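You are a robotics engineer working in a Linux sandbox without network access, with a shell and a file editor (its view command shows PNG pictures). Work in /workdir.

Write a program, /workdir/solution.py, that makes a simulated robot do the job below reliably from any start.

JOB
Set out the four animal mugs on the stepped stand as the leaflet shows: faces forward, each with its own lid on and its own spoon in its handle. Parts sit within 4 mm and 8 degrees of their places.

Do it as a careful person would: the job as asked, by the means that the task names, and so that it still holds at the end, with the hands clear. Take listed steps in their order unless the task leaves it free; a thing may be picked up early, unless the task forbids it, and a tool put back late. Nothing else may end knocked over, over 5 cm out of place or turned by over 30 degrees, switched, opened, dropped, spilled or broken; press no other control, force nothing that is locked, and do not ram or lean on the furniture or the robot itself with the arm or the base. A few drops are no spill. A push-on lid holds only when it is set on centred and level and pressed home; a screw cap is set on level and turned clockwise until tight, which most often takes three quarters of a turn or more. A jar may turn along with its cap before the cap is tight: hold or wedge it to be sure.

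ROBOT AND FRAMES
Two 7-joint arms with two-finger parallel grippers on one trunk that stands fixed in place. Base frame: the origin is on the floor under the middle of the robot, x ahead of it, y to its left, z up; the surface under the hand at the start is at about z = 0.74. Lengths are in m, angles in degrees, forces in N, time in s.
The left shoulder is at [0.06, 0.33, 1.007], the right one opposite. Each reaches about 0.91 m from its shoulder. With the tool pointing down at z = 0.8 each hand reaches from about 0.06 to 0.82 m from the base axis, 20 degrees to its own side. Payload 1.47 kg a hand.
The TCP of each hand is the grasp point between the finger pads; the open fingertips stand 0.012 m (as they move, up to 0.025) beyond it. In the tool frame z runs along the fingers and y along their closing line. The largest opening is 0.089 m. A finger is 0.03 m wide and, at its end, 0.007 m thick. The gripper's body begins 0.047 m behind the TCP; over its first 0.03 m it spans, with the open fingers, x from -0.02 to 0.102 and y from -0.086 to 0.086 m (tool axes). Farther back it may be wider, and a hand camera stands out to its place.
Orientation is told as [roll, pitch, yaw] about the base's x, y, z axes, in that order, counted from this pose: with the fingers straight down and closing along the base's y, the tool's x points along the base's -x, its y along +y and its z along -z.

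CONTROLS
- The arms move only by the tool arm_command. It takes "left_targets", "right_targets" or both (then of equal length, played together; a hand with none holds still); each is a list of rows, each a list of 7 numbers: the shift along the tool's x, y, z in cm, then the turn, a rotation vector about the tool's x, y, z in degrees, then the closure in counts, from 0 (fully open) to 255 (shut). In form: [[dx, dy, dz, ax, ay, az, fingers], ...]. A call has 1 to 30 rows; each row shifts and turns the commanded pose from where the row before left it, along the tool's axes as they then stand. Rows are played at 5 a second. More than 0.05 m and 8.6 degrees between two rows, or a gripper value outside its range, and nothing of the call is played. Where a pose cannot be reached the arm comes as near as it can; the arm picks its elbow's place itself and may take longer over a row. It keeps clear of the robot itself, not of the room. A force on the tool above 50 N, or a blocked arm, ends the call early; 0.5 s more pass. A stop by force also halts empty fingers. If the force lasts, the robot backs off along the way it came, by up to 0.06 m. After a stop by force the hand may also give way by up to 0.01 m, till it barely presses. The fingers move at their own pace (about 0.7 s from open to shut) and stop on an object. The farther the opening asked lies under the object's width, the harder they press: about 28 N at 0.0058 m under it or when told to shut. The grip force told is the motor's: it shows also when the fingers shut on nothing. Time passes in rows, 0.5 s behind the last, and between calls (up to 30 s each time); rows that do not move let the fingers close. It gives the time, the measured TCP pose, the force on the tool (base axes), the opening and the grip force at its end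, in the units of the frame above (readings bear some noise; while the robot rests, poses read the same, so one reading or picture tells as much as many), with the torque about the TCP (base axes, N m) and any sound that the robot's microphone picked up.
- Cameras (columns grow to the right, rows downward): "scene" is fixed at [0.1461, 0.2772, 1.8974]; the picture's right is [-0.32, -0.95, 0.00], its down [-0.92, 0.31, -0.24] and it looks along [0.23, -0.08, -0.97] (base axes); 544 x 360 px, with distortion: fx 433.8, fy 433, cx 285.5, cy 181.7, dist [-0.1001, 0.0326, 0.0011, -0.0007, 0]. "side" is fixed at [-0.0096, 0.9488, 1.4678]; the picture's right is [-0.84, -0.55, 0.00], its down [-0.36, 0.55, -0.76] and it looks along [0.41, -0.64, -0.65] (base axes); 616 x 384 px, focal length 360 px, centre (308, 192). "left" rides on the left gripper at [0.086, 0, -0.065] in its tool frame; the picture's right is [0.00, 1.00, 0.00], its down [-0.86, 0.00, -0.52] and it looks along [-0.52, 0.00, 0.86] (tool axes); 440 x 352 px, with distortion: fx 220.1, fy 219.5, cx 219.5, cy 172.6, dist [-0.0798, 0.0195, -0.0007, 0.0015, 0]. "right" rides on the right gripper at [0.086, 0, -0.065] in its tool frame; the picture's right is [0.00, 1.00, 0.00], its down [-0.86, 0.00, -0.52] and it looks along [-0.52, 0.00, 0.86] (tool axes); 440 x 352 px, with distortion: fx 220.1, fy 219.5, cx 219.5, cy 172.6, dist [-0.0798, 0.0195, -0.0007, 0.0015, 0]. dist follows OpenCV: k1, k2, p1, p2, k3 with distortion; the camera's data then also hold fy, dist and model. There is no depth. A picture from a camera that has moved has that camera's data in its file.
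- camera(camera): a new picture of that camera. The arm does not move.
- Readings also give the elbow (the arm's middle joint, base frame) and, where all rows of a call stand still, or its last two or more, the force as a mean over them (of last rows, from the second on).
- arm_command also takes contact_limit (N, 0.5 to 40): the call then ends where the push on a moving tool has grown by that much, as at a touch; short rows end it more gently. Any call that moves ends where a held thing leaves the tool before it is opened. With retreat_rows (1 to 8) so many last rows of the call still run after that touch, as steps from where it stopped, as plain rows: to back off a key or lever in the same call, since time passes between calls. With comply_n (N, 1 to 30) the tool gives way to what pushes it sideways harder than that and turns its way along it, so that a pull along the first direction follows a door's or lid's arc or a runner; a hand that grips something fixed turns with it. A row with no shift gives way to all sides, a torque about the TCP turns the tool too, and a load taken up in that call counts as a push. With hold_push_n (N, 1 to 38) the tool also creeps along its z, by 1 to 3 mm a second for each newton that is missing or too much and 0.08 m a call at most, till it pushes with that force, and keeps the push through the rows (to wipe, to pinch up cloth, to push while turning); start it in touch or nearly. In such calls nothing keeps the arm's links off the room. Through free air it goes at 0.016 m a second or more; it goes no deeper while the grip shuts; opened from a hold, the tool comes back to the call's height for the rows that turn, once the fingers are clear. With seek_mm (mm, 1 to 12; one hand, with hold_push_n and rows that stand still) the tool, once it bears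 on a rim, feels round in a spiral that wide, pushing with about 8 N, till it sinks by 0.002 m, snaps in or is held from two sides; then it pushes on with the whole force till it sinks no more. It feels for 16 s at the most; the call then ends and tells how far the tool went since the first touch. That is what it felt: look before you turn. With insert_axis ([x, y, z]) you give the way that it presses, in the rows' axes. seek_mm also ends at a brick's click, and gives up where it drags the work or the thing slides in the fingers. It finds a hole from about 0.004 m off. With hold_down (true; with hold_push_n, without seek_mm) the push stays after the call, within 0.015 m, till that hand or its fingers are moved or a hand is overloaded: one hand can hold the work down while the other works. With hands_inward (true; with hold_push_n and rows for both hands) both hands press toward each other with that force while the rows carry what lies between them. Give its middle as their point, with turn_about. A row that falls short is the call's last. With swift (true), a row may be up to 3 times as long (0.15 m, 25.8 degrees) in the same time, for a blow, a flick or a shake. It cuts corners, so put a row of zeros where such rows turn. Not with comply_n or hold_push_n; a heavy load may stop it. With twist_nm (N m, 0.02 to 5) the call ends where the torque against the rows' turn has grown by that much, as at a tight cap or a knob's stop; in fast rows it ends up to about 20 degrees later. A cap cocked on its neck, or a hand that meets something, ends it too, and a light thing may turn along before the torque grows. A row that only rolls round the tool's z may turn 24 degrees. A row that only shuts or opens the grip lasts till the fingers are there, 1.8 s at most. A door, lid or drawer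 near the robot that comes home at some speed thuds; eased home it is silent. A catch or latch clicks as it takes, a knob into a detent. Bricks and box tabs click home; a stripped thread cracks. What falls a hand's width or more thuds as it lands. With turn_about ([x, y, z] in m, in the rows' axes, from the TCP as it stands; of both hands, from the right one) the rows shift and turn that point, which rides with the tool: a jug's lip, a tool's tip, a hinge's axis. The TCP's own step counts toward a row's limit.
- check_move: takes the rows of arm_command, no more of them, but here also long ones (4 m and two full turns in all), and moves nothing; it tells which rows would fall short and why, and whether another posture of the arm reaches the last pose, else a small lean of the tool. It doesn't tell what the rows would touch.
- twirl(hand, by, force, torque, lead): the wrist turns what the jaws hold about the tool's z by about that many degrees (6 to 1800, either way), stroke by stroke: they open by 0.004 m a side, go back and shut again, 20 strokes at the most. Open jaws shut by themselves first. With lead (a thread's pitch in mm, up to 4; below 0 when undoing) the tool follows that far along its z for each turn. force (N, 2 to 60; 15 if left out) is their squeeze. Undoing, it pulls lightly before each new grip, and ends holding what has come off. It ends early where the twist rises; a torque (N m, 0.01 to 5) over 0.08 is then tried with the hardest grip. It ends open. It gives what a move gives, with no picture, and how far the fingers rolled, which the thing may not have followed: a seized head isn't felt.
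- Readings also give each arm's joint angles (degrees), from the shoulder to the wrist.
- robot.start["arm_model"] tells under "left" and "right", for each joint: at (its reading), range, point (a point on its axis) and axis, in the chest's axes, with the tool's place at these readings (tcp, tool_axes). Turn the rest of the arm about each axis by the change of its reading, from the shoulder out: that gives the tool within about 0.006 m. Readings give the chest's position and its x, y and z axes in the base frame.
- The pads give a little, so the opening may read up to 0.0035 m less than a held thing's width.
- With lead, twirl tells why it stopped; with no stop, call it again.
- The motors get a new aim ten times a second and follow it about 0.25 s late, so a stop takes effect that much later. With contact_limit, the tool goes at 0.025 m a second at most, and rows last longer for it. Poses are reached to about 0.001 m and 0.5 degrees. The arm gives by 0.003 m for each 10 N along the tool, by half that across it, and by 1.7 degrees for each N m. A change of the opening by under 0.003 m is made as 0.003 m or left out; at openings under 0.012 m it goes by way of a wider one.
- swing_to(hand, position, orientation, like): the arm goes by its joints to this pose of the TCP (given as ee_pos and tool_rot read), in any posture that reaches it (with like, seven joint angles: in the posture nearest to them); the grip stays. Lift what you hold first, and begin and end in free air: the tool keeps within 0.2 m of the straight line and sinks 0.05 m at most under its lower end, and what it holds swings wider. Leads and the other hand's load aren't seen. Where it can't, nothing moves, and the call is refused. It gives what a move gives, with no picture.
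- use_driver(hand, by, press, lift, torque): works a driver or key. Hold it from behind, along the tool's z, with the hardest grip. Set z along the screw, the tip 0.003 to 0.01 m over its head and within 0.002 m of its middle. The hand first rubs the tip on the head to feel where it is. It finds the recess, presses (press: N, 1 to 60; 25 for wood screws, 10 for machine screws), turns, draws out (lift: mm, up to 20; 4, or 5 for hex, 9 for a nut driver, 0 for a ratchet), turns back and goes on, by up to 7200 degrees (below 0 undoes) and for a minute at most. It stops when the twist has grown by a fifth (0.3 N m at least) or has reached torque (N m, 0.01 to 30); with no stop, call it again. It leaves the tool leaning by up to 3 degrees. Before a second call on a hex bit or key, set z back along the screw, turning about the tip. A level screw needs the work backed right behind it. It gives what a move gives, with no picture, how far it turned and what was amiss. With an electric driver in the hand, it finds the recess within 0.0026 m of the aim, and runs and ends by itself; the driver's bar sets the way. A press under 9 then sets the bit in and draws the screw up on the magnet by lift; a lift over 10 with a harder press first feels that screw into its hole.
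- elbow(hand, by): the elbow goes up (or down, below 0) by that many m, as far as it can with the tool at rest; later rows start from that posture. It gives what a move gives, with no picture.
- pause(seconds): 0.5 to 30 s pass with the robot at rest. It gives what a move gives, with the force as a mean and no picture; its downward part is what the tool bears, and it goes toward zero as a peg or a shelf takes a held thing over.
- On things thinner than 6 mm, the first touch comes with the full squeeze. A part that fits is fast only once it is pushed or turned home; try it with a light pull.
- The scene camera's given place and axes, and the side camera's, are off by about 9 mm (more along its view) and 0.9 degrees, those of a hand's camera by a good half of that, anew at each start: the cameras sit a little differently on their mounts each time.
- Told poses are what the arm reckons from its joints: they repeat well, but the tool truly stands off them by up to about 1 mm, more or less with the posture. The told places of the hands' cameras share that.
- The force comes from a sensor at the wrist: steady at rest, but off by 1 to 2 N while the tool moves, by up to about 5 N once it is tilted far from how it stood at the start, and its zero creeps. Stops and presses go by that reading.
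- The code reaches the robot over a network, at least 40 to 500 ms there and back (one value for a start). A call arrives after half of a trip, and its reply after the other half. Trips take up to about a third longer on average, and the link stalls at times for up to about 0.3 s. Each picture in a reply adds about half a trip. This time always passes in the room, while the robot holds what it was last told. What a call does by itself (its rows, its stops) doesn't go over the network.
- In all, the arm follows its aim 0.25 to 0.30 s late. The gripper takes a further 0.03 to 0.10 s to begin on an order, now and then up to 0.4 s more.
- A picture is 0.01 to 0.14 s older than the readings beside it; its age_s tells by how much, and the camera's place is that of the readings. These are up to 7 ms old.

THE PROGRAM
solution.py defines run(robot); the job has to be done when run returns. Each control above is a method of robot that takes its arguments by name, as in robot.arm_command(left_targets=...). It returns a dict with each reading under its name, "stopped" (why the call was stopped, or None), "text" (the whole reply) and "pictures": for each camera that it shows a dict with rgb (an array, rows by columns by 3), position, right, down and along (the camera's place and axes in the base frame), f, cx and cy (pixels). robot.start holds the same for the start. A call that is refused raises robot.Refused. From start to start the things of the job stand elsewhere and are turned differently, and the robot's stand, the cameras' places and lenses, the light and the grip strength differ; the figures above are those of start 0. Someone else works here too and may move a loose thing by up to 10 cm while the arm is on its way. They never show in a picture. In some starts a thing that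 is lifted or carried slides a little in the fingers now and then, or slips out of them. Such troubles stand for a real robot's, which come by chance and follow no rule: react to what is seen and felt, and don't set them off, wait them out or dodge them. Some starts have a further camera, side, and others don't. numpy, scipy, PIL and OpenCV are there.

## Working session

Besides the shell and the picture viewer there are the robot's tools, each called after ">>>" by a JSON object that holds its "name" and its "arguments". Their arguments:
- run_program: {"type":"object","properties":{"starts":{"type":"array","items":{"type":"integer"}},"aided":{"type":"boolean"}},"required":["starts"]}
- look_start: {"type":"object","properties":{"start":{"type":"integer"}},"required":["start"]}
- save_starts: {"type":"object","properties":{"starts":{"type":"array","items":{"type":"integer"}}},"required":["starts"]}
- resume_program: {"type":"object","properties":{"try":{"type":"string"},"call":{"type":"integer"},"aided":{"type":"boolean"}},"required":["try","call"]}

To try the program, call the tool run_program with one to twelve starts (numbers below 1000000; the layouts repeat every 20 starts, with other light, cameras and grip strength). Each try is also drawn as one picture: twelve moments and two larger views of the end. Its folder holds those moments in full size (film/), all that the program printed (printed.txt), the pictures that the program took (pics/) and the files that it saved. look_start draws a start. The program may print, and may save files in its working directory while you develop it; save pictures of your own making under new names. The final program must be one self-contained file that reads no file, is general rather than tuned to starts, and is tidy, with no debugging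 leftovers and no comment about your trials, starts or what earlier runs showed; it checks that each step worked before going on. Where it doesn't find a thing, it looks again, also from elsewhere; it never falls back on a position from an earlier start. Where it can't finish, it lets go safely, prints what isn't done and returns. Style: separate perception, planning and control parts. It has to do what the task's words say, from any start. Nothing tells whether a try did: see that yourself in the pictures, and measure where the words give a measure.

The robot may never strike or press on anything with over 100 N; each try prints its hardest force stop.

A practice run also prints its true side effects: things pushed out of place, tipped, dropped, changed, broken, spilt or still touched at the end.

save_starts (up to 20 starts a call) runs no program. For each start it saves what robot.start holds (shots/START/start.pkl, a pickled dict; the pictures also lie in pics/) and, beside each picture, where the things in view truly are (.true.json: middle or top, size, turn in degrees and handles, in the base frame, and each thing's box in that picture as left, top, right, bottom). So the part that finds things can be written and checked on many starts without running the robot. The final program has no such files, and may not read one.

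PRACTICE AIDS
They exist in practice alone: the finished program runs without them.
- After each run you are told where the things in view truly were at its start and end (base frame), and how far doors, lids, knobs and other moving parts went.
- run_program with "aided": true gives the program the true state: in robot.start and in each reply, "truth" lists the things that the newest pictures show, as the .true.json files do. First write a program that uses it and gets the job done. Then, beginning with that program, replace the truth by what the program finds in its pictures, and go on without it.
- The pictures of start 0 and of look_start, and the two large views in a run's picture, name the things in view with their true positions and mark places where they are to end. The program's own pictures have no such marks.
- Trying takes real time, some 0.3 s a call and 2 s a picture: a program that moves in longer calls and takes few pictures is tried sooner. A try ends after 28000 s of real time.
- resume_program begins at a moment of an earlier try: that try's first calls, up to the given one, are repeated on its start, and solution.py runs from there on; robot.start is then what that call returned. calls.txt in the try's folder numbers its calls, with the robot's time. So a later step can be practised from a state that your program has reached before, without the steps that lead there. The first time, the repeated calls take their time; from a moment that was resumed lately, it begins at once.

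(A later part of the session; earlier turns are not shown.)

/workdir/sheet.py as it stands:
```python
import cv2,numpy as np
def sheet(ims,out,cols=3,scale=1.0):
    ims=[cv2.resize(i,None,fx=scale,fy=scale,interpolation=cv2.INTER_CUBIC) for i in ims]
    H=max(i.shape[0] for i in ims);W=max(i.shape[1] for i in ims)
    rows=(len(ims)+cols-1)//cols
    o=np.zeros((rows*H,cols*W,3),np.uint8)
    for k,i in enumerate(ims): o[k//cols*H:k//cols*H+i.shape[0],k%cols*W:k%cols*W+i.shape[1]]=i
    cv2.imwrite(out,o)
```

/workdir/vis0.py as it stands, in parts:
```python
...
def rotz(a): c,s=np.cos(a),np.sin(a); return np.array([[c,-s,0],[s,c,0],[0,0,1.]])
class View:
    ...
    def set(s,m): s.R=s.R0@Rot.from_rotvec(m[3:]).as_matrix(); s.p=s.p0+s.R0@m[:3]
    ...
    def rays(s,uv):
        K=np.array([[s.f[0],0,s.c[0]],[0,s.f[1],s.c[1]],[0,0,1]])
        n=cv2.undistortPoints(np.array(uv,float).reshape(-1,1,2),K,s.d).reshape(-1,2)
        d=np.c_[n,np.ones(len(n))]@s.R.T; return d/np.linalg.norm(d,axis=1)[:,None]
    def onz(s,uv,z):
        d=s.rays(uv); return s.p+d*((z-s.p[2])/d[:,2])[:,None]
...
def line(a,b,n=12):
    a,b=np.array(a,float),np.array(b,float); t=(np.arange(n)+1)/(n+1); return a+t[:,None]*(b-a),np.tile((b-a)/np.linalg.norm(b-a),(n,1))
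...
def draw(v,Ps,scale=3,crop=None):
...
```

>>> {"name": "run_program", "arguments": {"starts": [0], "aided": true}}

```text
start 0: the program ran to its end; ended at 79 s after 58 calls; force stops 0; side effects: none; picture: runs/008_start0/film.png
truly, at the start (base frame, m): stepped mug stand middle [0.39, 0.209, 0.773], turned -89.0 degrees; bunny mug middle [0.286, 0.487, 0.776], turned -118.0 degrees; bunny lid middle [0.303, -0.253, 0.762], turned 124.0 degrees; pink china spoon middle [0.489, -0.064, 0.803], turned -90.0 degrees; frog mug middle [0.587, 0.589, 0.776], turned 134.0 degrees; frog lid middle [0.262, -0.033, 0.758], turned -83.0 degrees; green china spoon middle [0.489, -0.168, 0.803], turned -90.0 degrees; fox mug middle [0.445, 0.481, 0.776], turned -123.0 degrees; fox lid middle [0.387, -0.134, 0.758], turned -82.0 degrees; orange china spoon middle [0.489, -0.116, 0.803], turned -90.0 degrees; koala mug middle [0.333, 0.696, 0.776], turned -18.0 degrees; koala lid middle [0.655, -0.025, 0.758], turned -176.0 degrees; grey china spoon middle [0.489, -0.012, 0.803], turned -90.0 degrees; spoon block middle [0.49, -0.09, 0.758], turned -90.0 degrees; mug display leaflet middle [0.734, 0.259, 0.873], turned -84.0 degrees
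truly, at the end (base frame, m): stepped mug stand middle [0.39, 0.209, 0.773], turned -89.0 degrees; bunny mug middle [0.286, 0.487, 0.776], turned -118.0 degrees; bunny lid middle [0.303, -0.253, 0.762], turned 124.0 degrees; pink china spoon middle [0.489, -0.064, 0.803], turned -91.0 degrees; frog mug middle [0.452, 0.132, 0.838], turned -88.0 degrees; frog lid middle [0.269, -0.133, 0.758], turned -84.0 degrees; green china spoon middle [0.51, 0.015, 0.752], turned 40.0 degrees; fox mug middle [0.445, 0.481, 0.776], turned -123.0 degrees; fox lid middle [0.387, -0.134, 0.758], turned -82.0 degrees; orange china spoon middle [0.487, -0.116, 0.803], turned -91.0 degrees; koala mug middle [0.333, 0.696, 0.776], turned -18.0 degrees; koala lid middle [0.655, -0.025, 0.758], turned -176.0 degrees; grey china spoon middle [0.489, -0.015, 0.803], turned -91.0 degrees; spoon block middle [0.488, -0.09, 0.758], turned -91.0 degrees; mug display leaflet middle [0.734, 0.259, 0.873], turned -84.0 degrees
 0.5] 0.14 t 58.4 None 0.6 [ 50  30   2  72  -1  78 -40] F [0.0, 0.2, 0.1] w 0.0437 0.1
   TRUTH frog mug [0.452, 0.132, 0.838] -88.0 0 [0.802, 0.874]
   TRUTH frog lid [0.269, -0.133, 0.758] -84.0 0 [0.74, 0.777]
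   like [ 21  -4   0 115   0  69 -69] 0.0
swing r [ 0.488 -0.168  1.005] [  0.   0. -90.] err [ 0.6  1.3 -0.2] 0.1 t 61.0 None 1.4 [ 28  -3  -7 114   0  69 -69] F [0.1, 0.2, -0.1] w 0.0437 0.1
move r [ 0.488 -0.168  0.915] [  0.   0. -90.] err [-0.6 -1.4  0.1] 0.1 t 62.8 None 1.0 [ 27   1  -7 125   0  54 -70] F [0.4, 0.1, -0.1] w 0.0364 0.1
move r [ 0.488 -0.168  0.855] [  0.   0. -90.] err [ 0.  -0.7 -0.3] 0.0 t 66.1 None 1.9 [ 27   7  -6 129   1  44 -70] F [0.1, 0.0, 0.0] w 0.0364 0.1
grip 255 0.0063 27.2 [0.0, -0.1, -0.1] [0.488, -0.1686, 0.8548] 67.4
   TRUTH green china spoon [0.488, -0.168, 0.803] -90.0 0 [0.748, 0.859]
move r [ 0.488 -0.168  1.005] [  0.   0. -90.] err [-0.2  0.   0.1] 0.0 t 69.5 None 1.9 [ 26  -4  -6 115   0  69 -69] F [0.3, 0.1, -0.1] w 0.0063 27.4
   TRUTH green china spoon [0.488, -0.167, 0.954] -90.0 0 [0.898, 1.009]
   like [ 47  19   0  86   0  75 -45] 0.0
swing r [0.452 0.086 1.007] [  0.   0. -89.] err [ 0.6 -1.9 -0. ] 0.14 t 71.8 None 2.6 [ 47  19   0  86   0  75 -45] F [0.2, 0.0, -0.2] w 0.0063 27.0
move r [0.452 0.086 0.981] [  0.   0. -89.] err [-1.1  2.5 -0.2] 0.14 t 74.1 None 2.5 [ 47  20   0  89   0  71 -44] F [0.1, -0.2, -0.3] w 0.0063 26.8
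   TRUTH green china spoon [0.451, 0.09, 0.929] -89.0 1 [0.874, 0.985]
move r [0.452 0.086 0.907] [  0.   0. -89.] err [-0.7  1.9 69.7] 0.1 t 75.5 stopped in row 3 (right hand): the force on the tool changed by as much as was asked; the commanded pose now lies on the row's line, as far along as the tool got 1.4 [ 47  20   0  90   0  71 -44] F [0.3, 0.1, 1.0] w 0.0063 27.2
   TRUTH green china spoon [0.451, 0.09, 0.925] -89.0 1 [0.87, 0.981]
   TRUTH frog mug [0.452, 0.132, 0.838] -88.0 0 [0.802, 0.874]
   TRUTH frog lid [0.269, -0.133, 0.758] -84.0 0 [0.74, 0.777]
pause r [0.452 0.086 0.977] [  0.   0. -89.] err [-0.6  1.9 -0.3] 0.1 t 77.1 None 1798116416.4 [ 47  20   0  90   0  71 -44] F [0.3, 0.1, 0.9] w 0.0063 27.0
grip 170 0.0301 0.1 [0.3, 0.0, 0.0] [0.4517, 0.0883, 0.9766] 78.2
   TRUTH green china spoon [0.501, 0.008, 0.759] -145.0 98 [0.746, 0.771]
move r [0.452 0.086 1.007] [  0.   0. -89.] err [-0.1 -0.7 -0.3] 0.1 t 79.0 None 0.7 [ 46  19   0  86   0  75 -44] F [0.4, 0.2, -0.4] w 0.0301 0.1
   TRUTH green china spoon [0.51, 0.015, 0.752] 40.0 90 [0.746, 0.757]
```

```bash
cd /workdir; R=$(ls -d runs/* | tail -1); grep -v like $R/printed.txt | cut -c1-190 | head -62; python3 -c "
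from vis0 import *; from sheet import *
S,L=pickle.load(open('$R/log.pkl','rb'))
im=[cv2.putText(np.ascontiguousarray(l[2]['pictures'][l[1]]['rgb'][:,50:390,::-1]),l[0],(5,20),0,0.7,(255,255,255),2) for l in L]
sheet(im,'v/a.png',6,0.9)
"
```

```text
ring [0.4509458  0.15047668 0.802     ]
swing r [ 0.3  -0.45  1.05] [ 0.  0. 60.] err [ 0.2 -0.3  0.1] 0.28 t 5.4 None 3.1 [-27 -42   0 138   0  83  93] F [0.1, 0.0, -0.1] w 0.0889 0.2
swing l [0.6   0.576 1.   ] [  0.   0. 134.] err [ 0.4 -1.   0. ] 0.14 t 8.7 None 2.3 [-24  24  -1  80   0  76 -71] F [0.3, 0.1, -0.1] w 0.0889 0.1
move l [0.6   0.576 0.9  ] [  0.   0. 134.] err [-0.3  0.8  0.4] 0.14 t 10.7 None 1.3 [-24  27  -1  92   0  61 -71] F [0.1, 0.3, 0.3] w 0.0889 0.1
move l [0.6   0.576 0.8  ] [  0.   0. 134.] err [ 0.1 -0.1 -0.1] 0.14 t 15.4 None 3.5 [-24  35   0  97   0  48 -71] F [0.1, 0.0, 0.3] w 0.0889 0.1
grip 255 0.0728 27.7 [0.2, -0.2, 0.1] [0.5997, 0.5759, 0.8001] 17.3
   TRUTH frog mug [0.587, 0.589, 0.776] 134.0 0 [0.74, 0.812]
move l [0.6   0.576 0.98 ] [  0.   0. 134.] err [ 0.8  0.  -0.1] 0.28 t 19.4 None 2.5 [-24  24   0  82   0  73 -70] F [-0.1, -0.1, -1.6] w 0.0728 27.7
   TRUTH frog mug [0.587, 0.589, 0.956] 134.0 1 [0.919, 0.993]
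swing l [0.451 0.15  0.972] [  0.   0. -89.] err [ 0.6 -0.2  0.4] 0.33 t 23.9 None 5.6 [ 22  -7   2 124   1  63 115] F [0.0, 0.0, -1.8] w 0.0728 28.0
move l [0.451 0.15  0.877] [  0.   0. -89.] err [-0.3  1.  -0. ] 0.32 t 25.7 None 2.4 [ 22   0   3 133   0  47 116] F [0.1, 0.0, -1.8] w 0.0728 27.6
   TRUTH frog mug [0.451, 0.133, 0.853] -88.0 0 [0.816, 0.889]
move l [0.451 0.15  0.856] [  0.   0. -89.] err [-0.6 -0.2  6.6] 0.32 t 28.4 stopped in row 10 (left hand): the force on the tool changed by as much as was asked; the commanded pose now lies
   TRUTH frog mug [0.451, 0.131, 0.838] -88.0 0 [0.802, 0.874]
pause l [0.451 0.15  0.862] [  0.   0. -89.] err [-0.4 -0.2  0.8] 0.32 t 30.1 None 1798116374.9 [ 22   1   3 134   0  45 116] F [0.1, 0.1, -1.7] w 0.0728 27.9
grip 0 0.0889 0.1 [0.2, 0.0, 0.2] [0.4507, 0.1502, 0.863] 31.1
move l [0.451 0.15  0.972] [  0.   0. -89.] err [-0.3  0.8 -0.7] 0.37 t 32.3 None 0.7 [ 21  -8   3 125   1  63 115] F [-0.2, 0.2, 0.3] w 0.0889 0.1
   TRUTH frog mug [0.452, 0.132, 0.838] -88.0 0 [0.802, 0.874]
swing l [0.35 0.55 1.05] [   0.    0. -160.] err [-0.1  0.5  0.5] 0.22 t 35.9 None 2.2 [-36 -22  -1 125   0  77 -17] F [0.3, 0.0, 0.3] w 0.0889 0.0
swing r [ 0.262 -0.033  0.987] [  0.   0. -83.] err [-0.7  0.4  0.4] 0.14 t 39.3 None 2.1 [ 54 -22   2 136   1  67 -42] F [0.2, 0.3, 0.0] w 0.0889 0.0
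move r [ 0.262 -0.033  0.857] [  0.   0. -83.] err [-0.1 -1.2 -1. ] 0.24 t 40.5 None 0.5 [ 53 -11   3 149   1  42 -42] F [0.4, -0.1, -0.5] w 0.0437 0.1
move r [ 0.262 -0.033  0.787] [  0.   0. -83.] err [0.1 0.6 0.5] 0.14 t 44.0 None 1.6 [ 52   0   3 152   0  28 -41] F [0.4, -0.2, -0.2] w 0.0437 0.1
grip 255 0.0 21.5 [0.2, -0.1, -0.1] [0.2616, -0.0326, 0.7876] 45.4
   TRUTH frog lid [0.269, -0.133, 0.758] -84.0 0 [0.74, 0.777]
move r [ 0.262 -0.033  0.967] [  0.   0. -83.] err [ 0.6 -0.2 -0.6] 0.22 t 47.5 None 1.0 [ 54 -22   1 138   1  63 -42] F [0.3, 0.2, -0.1] w 0.0 21.8
   TRUTH frog lid [0.269, -0.133, 0.758] -84.0 0 [0.74, 0.777]
swing r [0.451 0.15  0.973] [  0.   0. -89.] err [ 0.4  0.  -0.3] 0.1 t 49.8 None 1.1 [ 51  30   0  75   0  75 -40] F [0.0, 0.0, 0.0] w 0.0 22.3
move r [0.451 0.15  0.928] [  0.   0. -89.] err [-0.  -0.2  0.6] 0.14 t 51.3 None 0.8 [ 50  31   1  81   0  68 -40] F [0.3, 0.1, -0.2] w 0.0 22.1
   TRUTH frog mug [0.452, 0.132, 0.838] -88.0 0 [0.802, 0.874]
   TRUTH frog lid [0.269, -0.133, 0.758] -84.0 0 [0.74, 0.777]
move r [0.451 0.15  0.905] [  0.   0. -89.] err [-0.  -0.1 -0.9] 0.4 t 54.4 None 1.7 [ 50  32   1  83   0  65 -40] F [0.3, -0.1, -0.2] w 0.0 22.3
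   TRUTH frog mug [0.452, 0.132, 0.838] -88.0 0 [0.802, 0.874]
   TRUTH frog lid [0.269, -0.133, 0.758] -84.0 0 [0.74, 0.777]
pause r [0.451 0.15  0.913] [  0.   0. -89.] err [-0.1 -0.1 -8.6] 0.4 t 56.1 None 1798116394.0 [ 50  32   1  83   0  65 -40] F [0.4, 0.0, -0.1] w 0.0 22.1
grip 130 0.0437 0.1 [0.2, 0.0, -0.2] [0.4509, 0.1504, 0.9044] 57.3
move r [0.451 0.15  0.993] [  0.   0. -89.] err [-0.5  0.   0.5] 0.14 t 58.4 None 0.6 [ 50  30   2  72  -1  78 -40] F [0.0, 0.2, 0.1] w 0.0437 0.1
   TRUTH frog mug [0.452, 0.132, 0.838] -88.0 0 [0.802, 0.874]
   TRUTH frog lid [0.269, -0.133, 0.758] -84.0 0 [0.74, 0.777]
swing r [ 0.488 -0.168  1.005] [  0.   0. -90.] err [ 0.6  1.3 -0.2] 0.1 t 61.0 None 1.4 [ 28  -3  -7 114   0  69 -69] F [0.1, 0.2, -0.1] w 0.0437 0.1
move r [ 0.488 -0.168  0.915] [  0.   0. -90.] err [-0.6 -1.4  0.1] 0.1 t 62.8 None 1.0 [ 27   1  -7 125   0  54 -70] F [0.4, 0.1, -0.1] w 0.0364 0.1
move r [ 0.488 -0.168  0.855] [  0.   0. -90.] err [ 0.  -0.7 -0.3] 0.0 t 66.1 None 1.9 [ 27   7  -6 129   1  44 -70] F [0.1, 0.0, 0.0] w 0.0364 0.1
grip 255 0.0063 27.2 [0.0, -0.1, -0.1] [0.488, -0.1686, 0.8548] 67.4
   TRUTH green china spoon [0.488, -0.168, 0.803] -90.0 0 [0.748, 0.859]
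move r [ 0.488 -0.168  1.005] [  0.   0. -90.] err [-0.2  0.   0.1] 0.0 t 69.5 None 1.9 [ 26  -4  -6 115   0  69 -69] F [0.3, 0.1, -0.1] w 0.0063 27.4
   TRUTH green china spoon [0.488, -0.167, 0.954] -90.0 0 [0.898, 1.009]
swing r [0.452 0.086 1.007] [  0.   0. -89.] err [ 0.6 -1.9 -0. ] 0.14 t 71.8 None 2.6 [ 47  19   0  86   0  75 -45] F [0.2, 0.0, -0.2] w 0.0063 27.0
move r [0.452 0.086 0.981] [  0.   0. -89.] err [-1.1  2.5 -0.2] 0.14 t 74.1 None 2.5 [ 47  20   0  89   0  71 -44] F [0.1, -0.2, -0.3] w 0.0063 26.8
   TRUTH green china spoon [0.451, 0.09, 0.929] -89.0 1 [0.874, 0.985]
move r [0.452 0.086 0.907] [  0.   0. -89.] err [-0.7  1.9 69.7] 0.1 t 75.5 stopped in row 3 (right hand): the force on the tool changed by as much as was asked; the commanded pose now lies 
   TRUTH green china spoon [0.451, 0.09, 0.925] -89.0 1 [0.87, 0.981]
   TRUTH frog mug [0.452, 0.132, 0.838] -88.0 0 [0.802, 0.874]
   TRUTH frog lid [0.269, -0.133, 0.758] -84.0 0 [0.74, 0.777]
pause r [0.452 0.086 0.977] [  0.   0. -89.] err [-0.6  1.9 -0.3] 0.1 t 77.1 None 1798116416.4 [ 47  20   0  90   0  71 -44] F [0.3, 0.1, 0.9] w 0.0063 27.0
grip 170 0.0301 0.1 [0.3, 0.0, 0.0] [0.4517, 0.0883, 0.9766] 78.2
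   TRUTH green china spoon [0.501, 0.008, 0.759] -145.0 98 [0.746, 0.771]
move r [0.452 0.086 1.007] [  0.   0. -89.] err [-0.1 -0.7 -0.3] 0.1 t 79.0 None 0.7 [ 46  19   0  86   0  75 -44] F [0.4, 0.2, -0.4] w 0.0301 0.1
   TRUTH green china spoon [0.51, 0.015, 0.752] 40.0 90 [0.746, 0.757]
```

View /workdir/v/a.png

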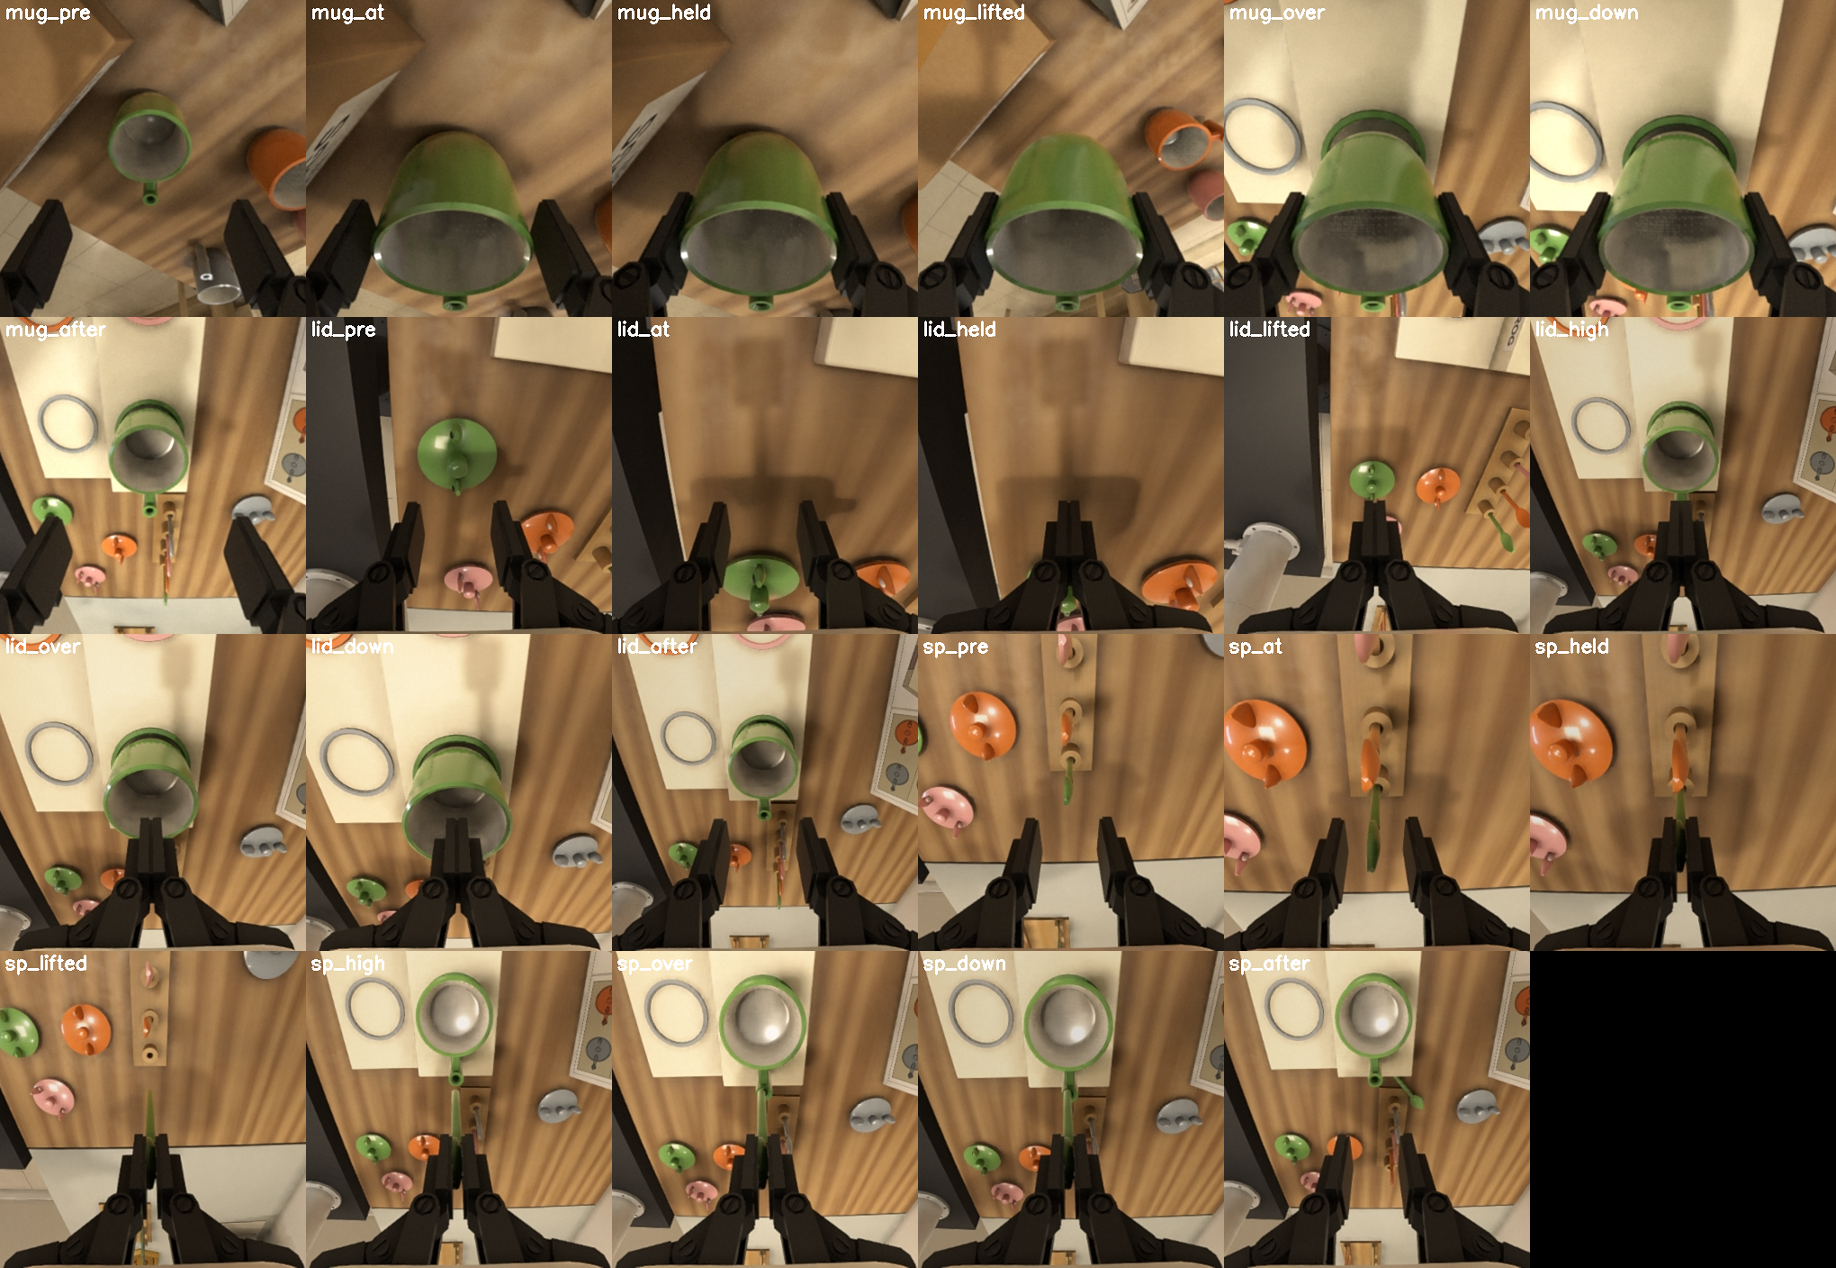

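```bash
cd /workdir; cat > obst.py <<'E'
from vis0 import *
from sheet import sheet
S,L=pickle.load(open('runs/006_start0/log.pkl','rb'))
L4=pickle.load(open('runs/004_start0/log.pkl','rb'))
m=np.load('mount0.npy')
V=[]
for l in L4:
    if l[0] in('frogmug','leaf-0.12_0.07','foxmug'): v=View(l[2]['pictures'][l[1]]); v.set(m[:6]); V.append(v)
v=View(S['pictures']['left']); v.set(m[:6]); V.append(v)
V+=[View(S['pictures']['side']),View(S['pictures']['scene'])]
def boxl(h,z0,z1,R,c):
    P=[]
    for z in (z0,z1):
        q=[[-h[0],-h[1],z],[h[0],-h[1],z],[h[0],h[1],z],[-h[0],h[1],z]]
        P+=[line(q[i],q[(i+1)%4],20)[0] for i in range(4)]
    return np.vstack(P)@R.T+c
R=rotz(np.radians(-84)); c=np.array([0.734,0.259,0.74])
q=[[-.21,-.0965,0],[.21,-.0965,0],[.21,.055,.265],[-.21,.055,.265]]
P=np.vstack([line(q[i],q[(i+1)%4],30)[0] for i in range(4)])@R.T+c
import sys
b=[float(a) for a in sys.argv[1:]]
Rb=rotz(np.radians(b[2])); cb=np.array([b[0],b[1],0.74])
B=boxl(b[3:5],0,b[5],Rb,cb)
q=[[-b[6],-b[4],b[7]],[b[6],-b[4],b[7]],[b[6],-b[4],b[8]],[-b[6],-b[4],b[8]]]
Lb=np.vstack([line(q[i],q[(i+1)%4],12)[0] for i in range(4)])@Rb.T+cb
sheet([draw(v,[P,B,Lb],2 if i<4 else 1.5)[:704,:880] for i,v in enumerate(V)],'v/a.png',3,0.72)
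# triangulate picked corners (frogmug view, rotated-picture coordinates /2)
v=V[2]
def unrot(p): return [439-(p[0]/2-.25),351-(p[1]/2-.25)]
fm=[l for l in L4 if l[0]=='frogmug'][0]; v=View(fm[2]['pictures']['left']); v.set(m[:6])
lf=[l for l in L4 if l[0]=='leaf-0.12_0.07'][0]; w=View(lf[2]['pictures']['left']); w.set(m[:6])
s=V[3]
def tri(obs):
    A=0;bb=0
    for v,u in obs:
        d=v.rays([u])[0]; M=np.eye(3)-np.outer(d,d); A=A+M; bb=bb+M@v.p
    return np.linalg.solve(A,bb)
print('box top right front',tri([(v,unrot([1473-880,823-704])),(s,[905/2.5,565/2.5])]))
print('box bottom right',v.onz([unrot([1432-880,975-704])],0.74),s.onz([[857/2.5,513/2.5]],0.74),'left',v.onz([unrot([1055-880,975-704])],0.74))
E
python3 obst.py 0.76 0.63 -92 0.11 0.075 0.12 0.085 0.015 0.075
```

```text
box top right front [0.6519 0.5251 0.8493]
box bottom right [[0.6877 0.5176 0.74  ]] [[0.6638 0.531  0.74  ]] left [[0.6857 0.779  0.74  ]]
```

View /workdir/v/a.png

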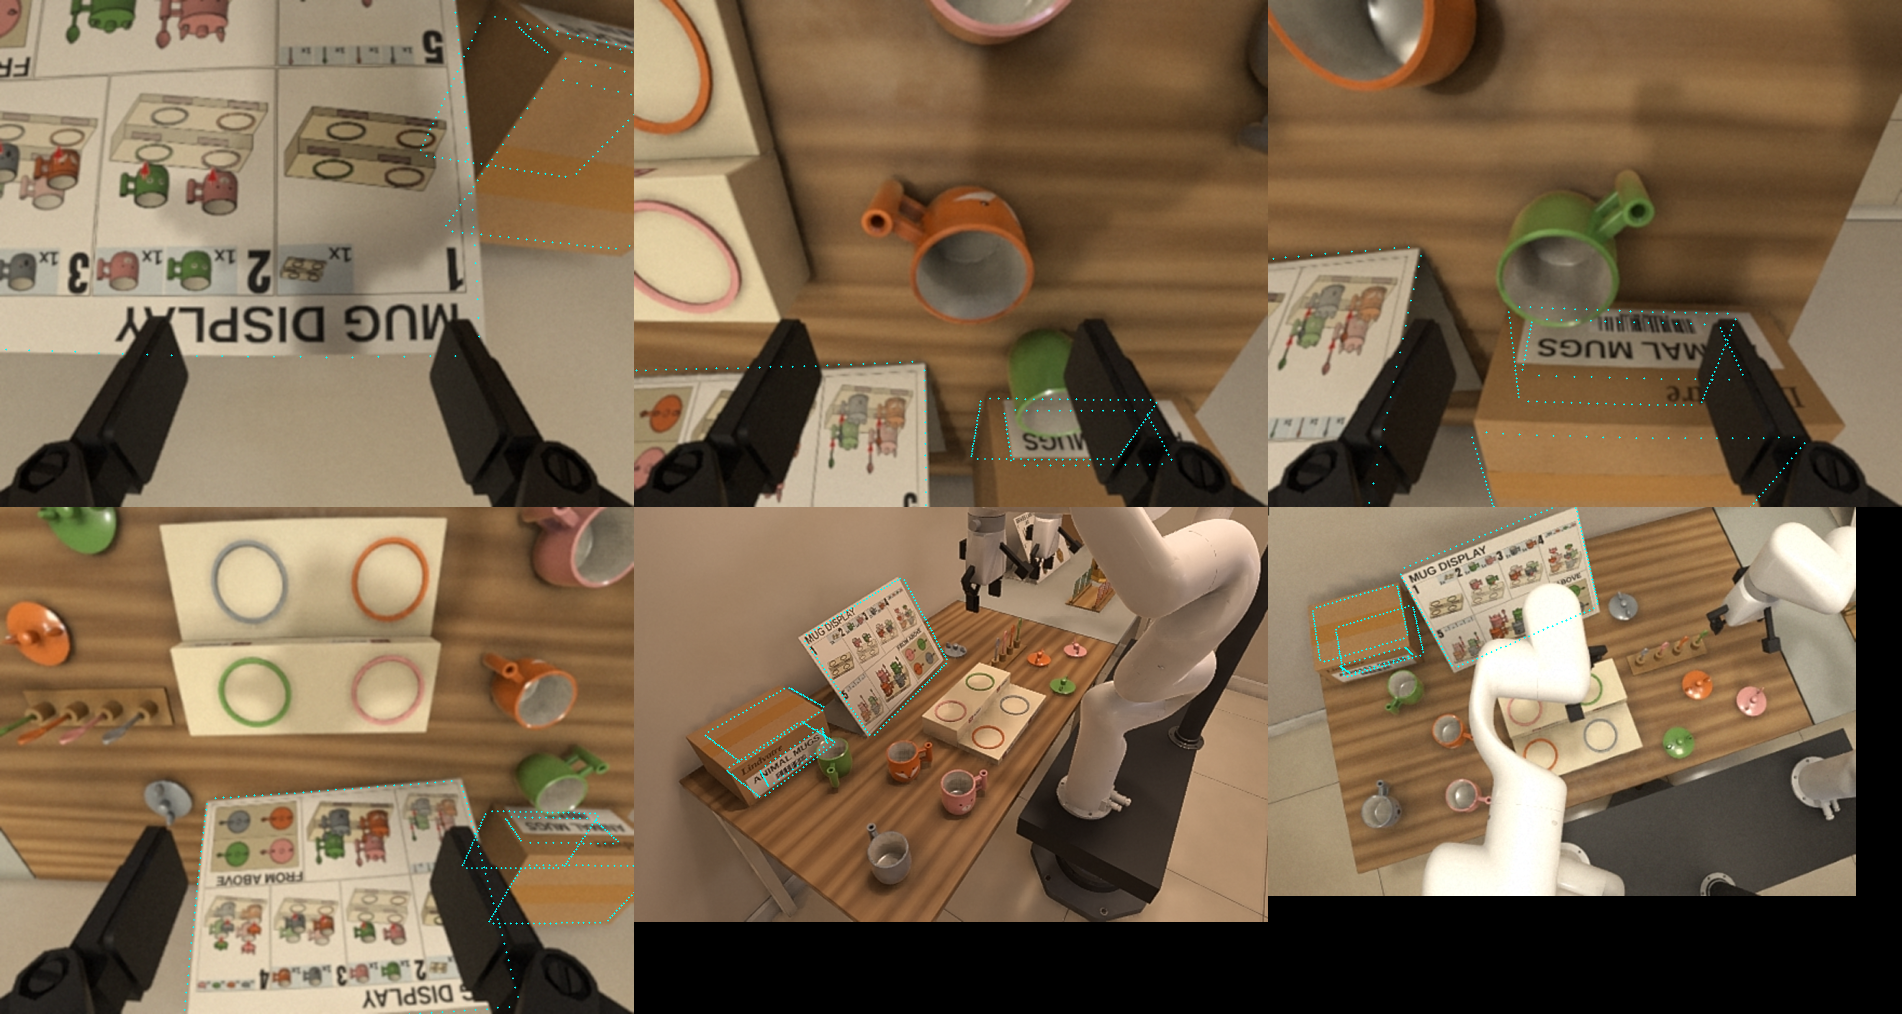

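```bash
cd /workdir && ls -la && cat kin.py && cat vis0.py
```

```text
total 84
drwxr-xr-x  7 agent agent 4096 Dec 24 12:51 .
drwxr-xr-x 22 root  root  4096 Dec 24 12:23 ..
-rw-r--r--  1 agent agent 4503 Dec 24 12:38 explore_base.py
-rw-r--r--  1 agent agent 1049 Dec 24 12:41 fing.py
-rw-r--r--  1 agent agent 1863 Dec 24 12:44 fit_lid.py
-rw-r--r--  1 agent agent 1681 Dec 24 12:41 fit_mug.py
-rw-r--r--  1 agent agent 1995 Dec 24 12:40 fit_stand.py
-rw-r--r--  1 agent agent 1307 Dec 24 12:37 kin.py
-rw-r--r--  1 agent agent  320 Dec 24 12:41 mount0.npy
-rw-r--r--  1 agent agent 1922 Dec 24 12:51 obst.py
drwxr-xr-x  2 agent agent 4096 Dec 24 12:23 pics
drwxr-xr-x  8 agent agent 4096 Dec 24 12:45 runs
-rw-r--r--  1 agent agent  411 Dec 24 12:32 sheet.py
drwxr-xr-x 32 agent agent 4096 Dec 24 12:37 shots
-rw-r--r--  1 agent agent 7198 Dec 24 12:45 solution.py
drwxr-xr-x  3 agent agent 4096 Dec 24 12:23 start0
-rw-r--r--  1 agent agent  171 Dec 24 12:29 truth.py
drwxr-xr-x  2 agent agent 4096 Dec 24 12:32 v
-rw-r--r--  1 agent agent 2836 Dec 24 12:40 vis0.py
import numpy as np
from scipy.spatial.transform import Rotation as Rot
class Kin:
    def __init__(s,m,origin):
        s.at=np.radians(m['at']); s.lim=np.radians(m['range']); s.pt=np.array(m['point'])+origin
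        s.ax=np.array(m['axis']); s.ax/=np.linalg.norm(s.ax,axis=1)[:,None]
        s.tcp=np.array(m['tcp'])+origin; s.R=Rot.from_matrix(np.array(m['tool_axes']).T).as_matrix()
    def fk(s,q):
        q=np.atleast_2d(q); n=len(q); R=np.tile(np.eye(3),(n,1,1)); t=np.zeros((n,3)); P=[];A=[]
        for j in range(7):
            P.append(R@s.pt[j]+t); A.append(R@s.ax[j])
            Rj=Rot.from_rotvec((q[:,j]-s.at[j])[:,None]*s.ax[j]).as_matrix()
            t=t+(R@(s.pt[j]-Rj@s.pt[j])[...,None])[...,0]; R=R@Rj
        return R@s.tcp+t,R@s.R,np.stack(P,1),np.stack(A,1)
    def ik(s,p,R,q,it=60):
        q=np.array(np.atleast_2d(q),float)
        for _ in range(it):
            t,Q,P,A=s.fk(q)
            e=np.concatenate([p-t,0.3*Rot.from_matrix(R@Q.transpose(0,2,1)).as_rotvec()],1)
            J=np.concatenate([np.cross(A,t[:,None]-P),0.3*A],2).transpose(0,2,1); J[:,:,2]=0
            dq=(J.transpose(0,2,1)@np.linalg.solve(J@J.transpose(0,2,1)+1e-4*np.eye(6),e[...,None]))[...,0]
            q+=dq*np.minimum(1,0.4/np.abs(dq).max(1))[:,None]
        return q,np.linalg.norm(e,axis=1)
import numpy as np, cv2, pickle
from scipy.spatial.transform import Rotation as Rot
from scipy.optimize import least_squares
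from scipy.ndimage import gaussian_filter1d
np.set_printoptions(precision=4,suppress=True,linewidth=160)
def rotz(a): c,s=np.cos(a),np.sin(a); return np.array([[c,-s,0],[s,c,0],[0,0,1.]])
class View:
    def __init__(s,pic):
        s.rgb=pic['rgb']; s.img=s.rgb.astype(np.float32)
        s.R0=Rot.from_matrix(np.array([pic['right'],pic['down'],pic['along']]).T).as_matrix(); s.p0=np.array(pic['position'])
        s.f=np.array([pic['f'],pic.get('fy',pic['f'])]); s.c=np.array([pic['cx'],pic['cy']]); s.d=np.array(pic.get('dist',np.zeros(5)))
        s.set(np.zeros(6))
    def set(s,m): s.R=s.R0@Rot.from_rotvec(m[3:]).as_matrix(); s.p=s.p0+s.R0@m[:3]
    def project(s,P):
        q=(P-s.p)@s.R; x=q[...,0]/q[...,2]; y=q[...,1]/q[...,2]; r=x*x+y*y; k1,k2,p1,p2,k3=s.d
        g=1+r*(k1+r*(k2+r*k3))
        return np.stack([x*g+2*p1*x*y+p2*(r+2*x*x),y*g+p1*(r+2*y*y)+2*p2*x*y],-1)*s.f+s.c
    def rays(s,uv):
        K=np.array([[s.f[0],0,s.c[0]],[0,s.f[1],s.c[1]],[0,0,1]])
        n=cv2.undistortPoints(np.array(uv,float).reshape(-1,1,2),K,s.d).reshape(-1,2)
        d=np.c_[n,np.ones(len(n))]@s.R.T; return d/np.linalg.norm(d,axis=1)[:,None]
    def onz(s,uv,z):
        d=s.rays(uv); return s.p+d*((z-s.p[2])/d[:,2])[:,None]
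    def sample(s,uv,img=None):
        return cv2.remap(s.img if img is None else img,uv[...,0].astype(np.float32),uv[...,1].astype(np.float32),cv2.INTER_LINEAR,borderMode=cv2.BORDER_REPLICATE)
def free(uv):
    u,v=uv[...,0],uv[...,1]
    fing=(v>200)&((u<150)|(u>285))
    return (u>4)&(u<435)&(v>4)&(v<335)&~fing
def circle(c,r,n=48,a0=0,a1=2*np.pi):
    a=np.linspace(a0,a1,n,endpoint=False); return np.array(c)+r*np.c_[np.cos(a),np.sin(a),0*a],np.c_[-np.sin(a),np.cos(a),0*a]
def line(a,b,n=12):
    a,b=np.array(a,float),np.array(b,float); t=(np.arange(n)+1)/(n+1); return a+t[:,None]*(b-a),np.tile((b-a)/np.linalg.norm(b-a),(n,1))
def normals(v,P,T):
    uv=v.project(P); t=v.project(P+1e-4*T)-uv; t/=np.linalg.norm(t,axis=1)[:,None]; return uv,np.c_[t[:,1],-t[:,0]]
def peak(r,o):
    i=np.clip(r.argmax(1),1,r.shape[1]-2); k=np.arange(len(r)); a,b,c=r[k,i-1],r[k,i],r[k,i+1]
    return o[i]+(o[1]-o[0])*np.clip(0.5*(a-c)/np.minimum(a-2*b+c,-1e-9),-1,1),b
def draw(v,Ps,scale=3,crop=None):
    im=cv2.resize(v.rgb[:,:,::-1],None,fx=scale,fy=scale,interpolation=cv2.INTER_CUBIC)
    for P in Ps:
        for u in (v.project(P) if P.shape[1]==3 else P):
            if np.all(np.abs(u)<2000): cv2.circle(im,(int(round((u[0]+.5)*scale-.5)),int(round((u[1]+.5)*scale-.5))),1,(255,255,0),-1)
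    if crop is not None:
        c,h=crop; c=np.clip(np.round(c),h,np.array([440,352])-h).astype(int); im=im[(c[1]-h)*scale:(c[1]+h)*scale,(c[0]-h)*scale:(c[0]+h)*scale]
    return im
```

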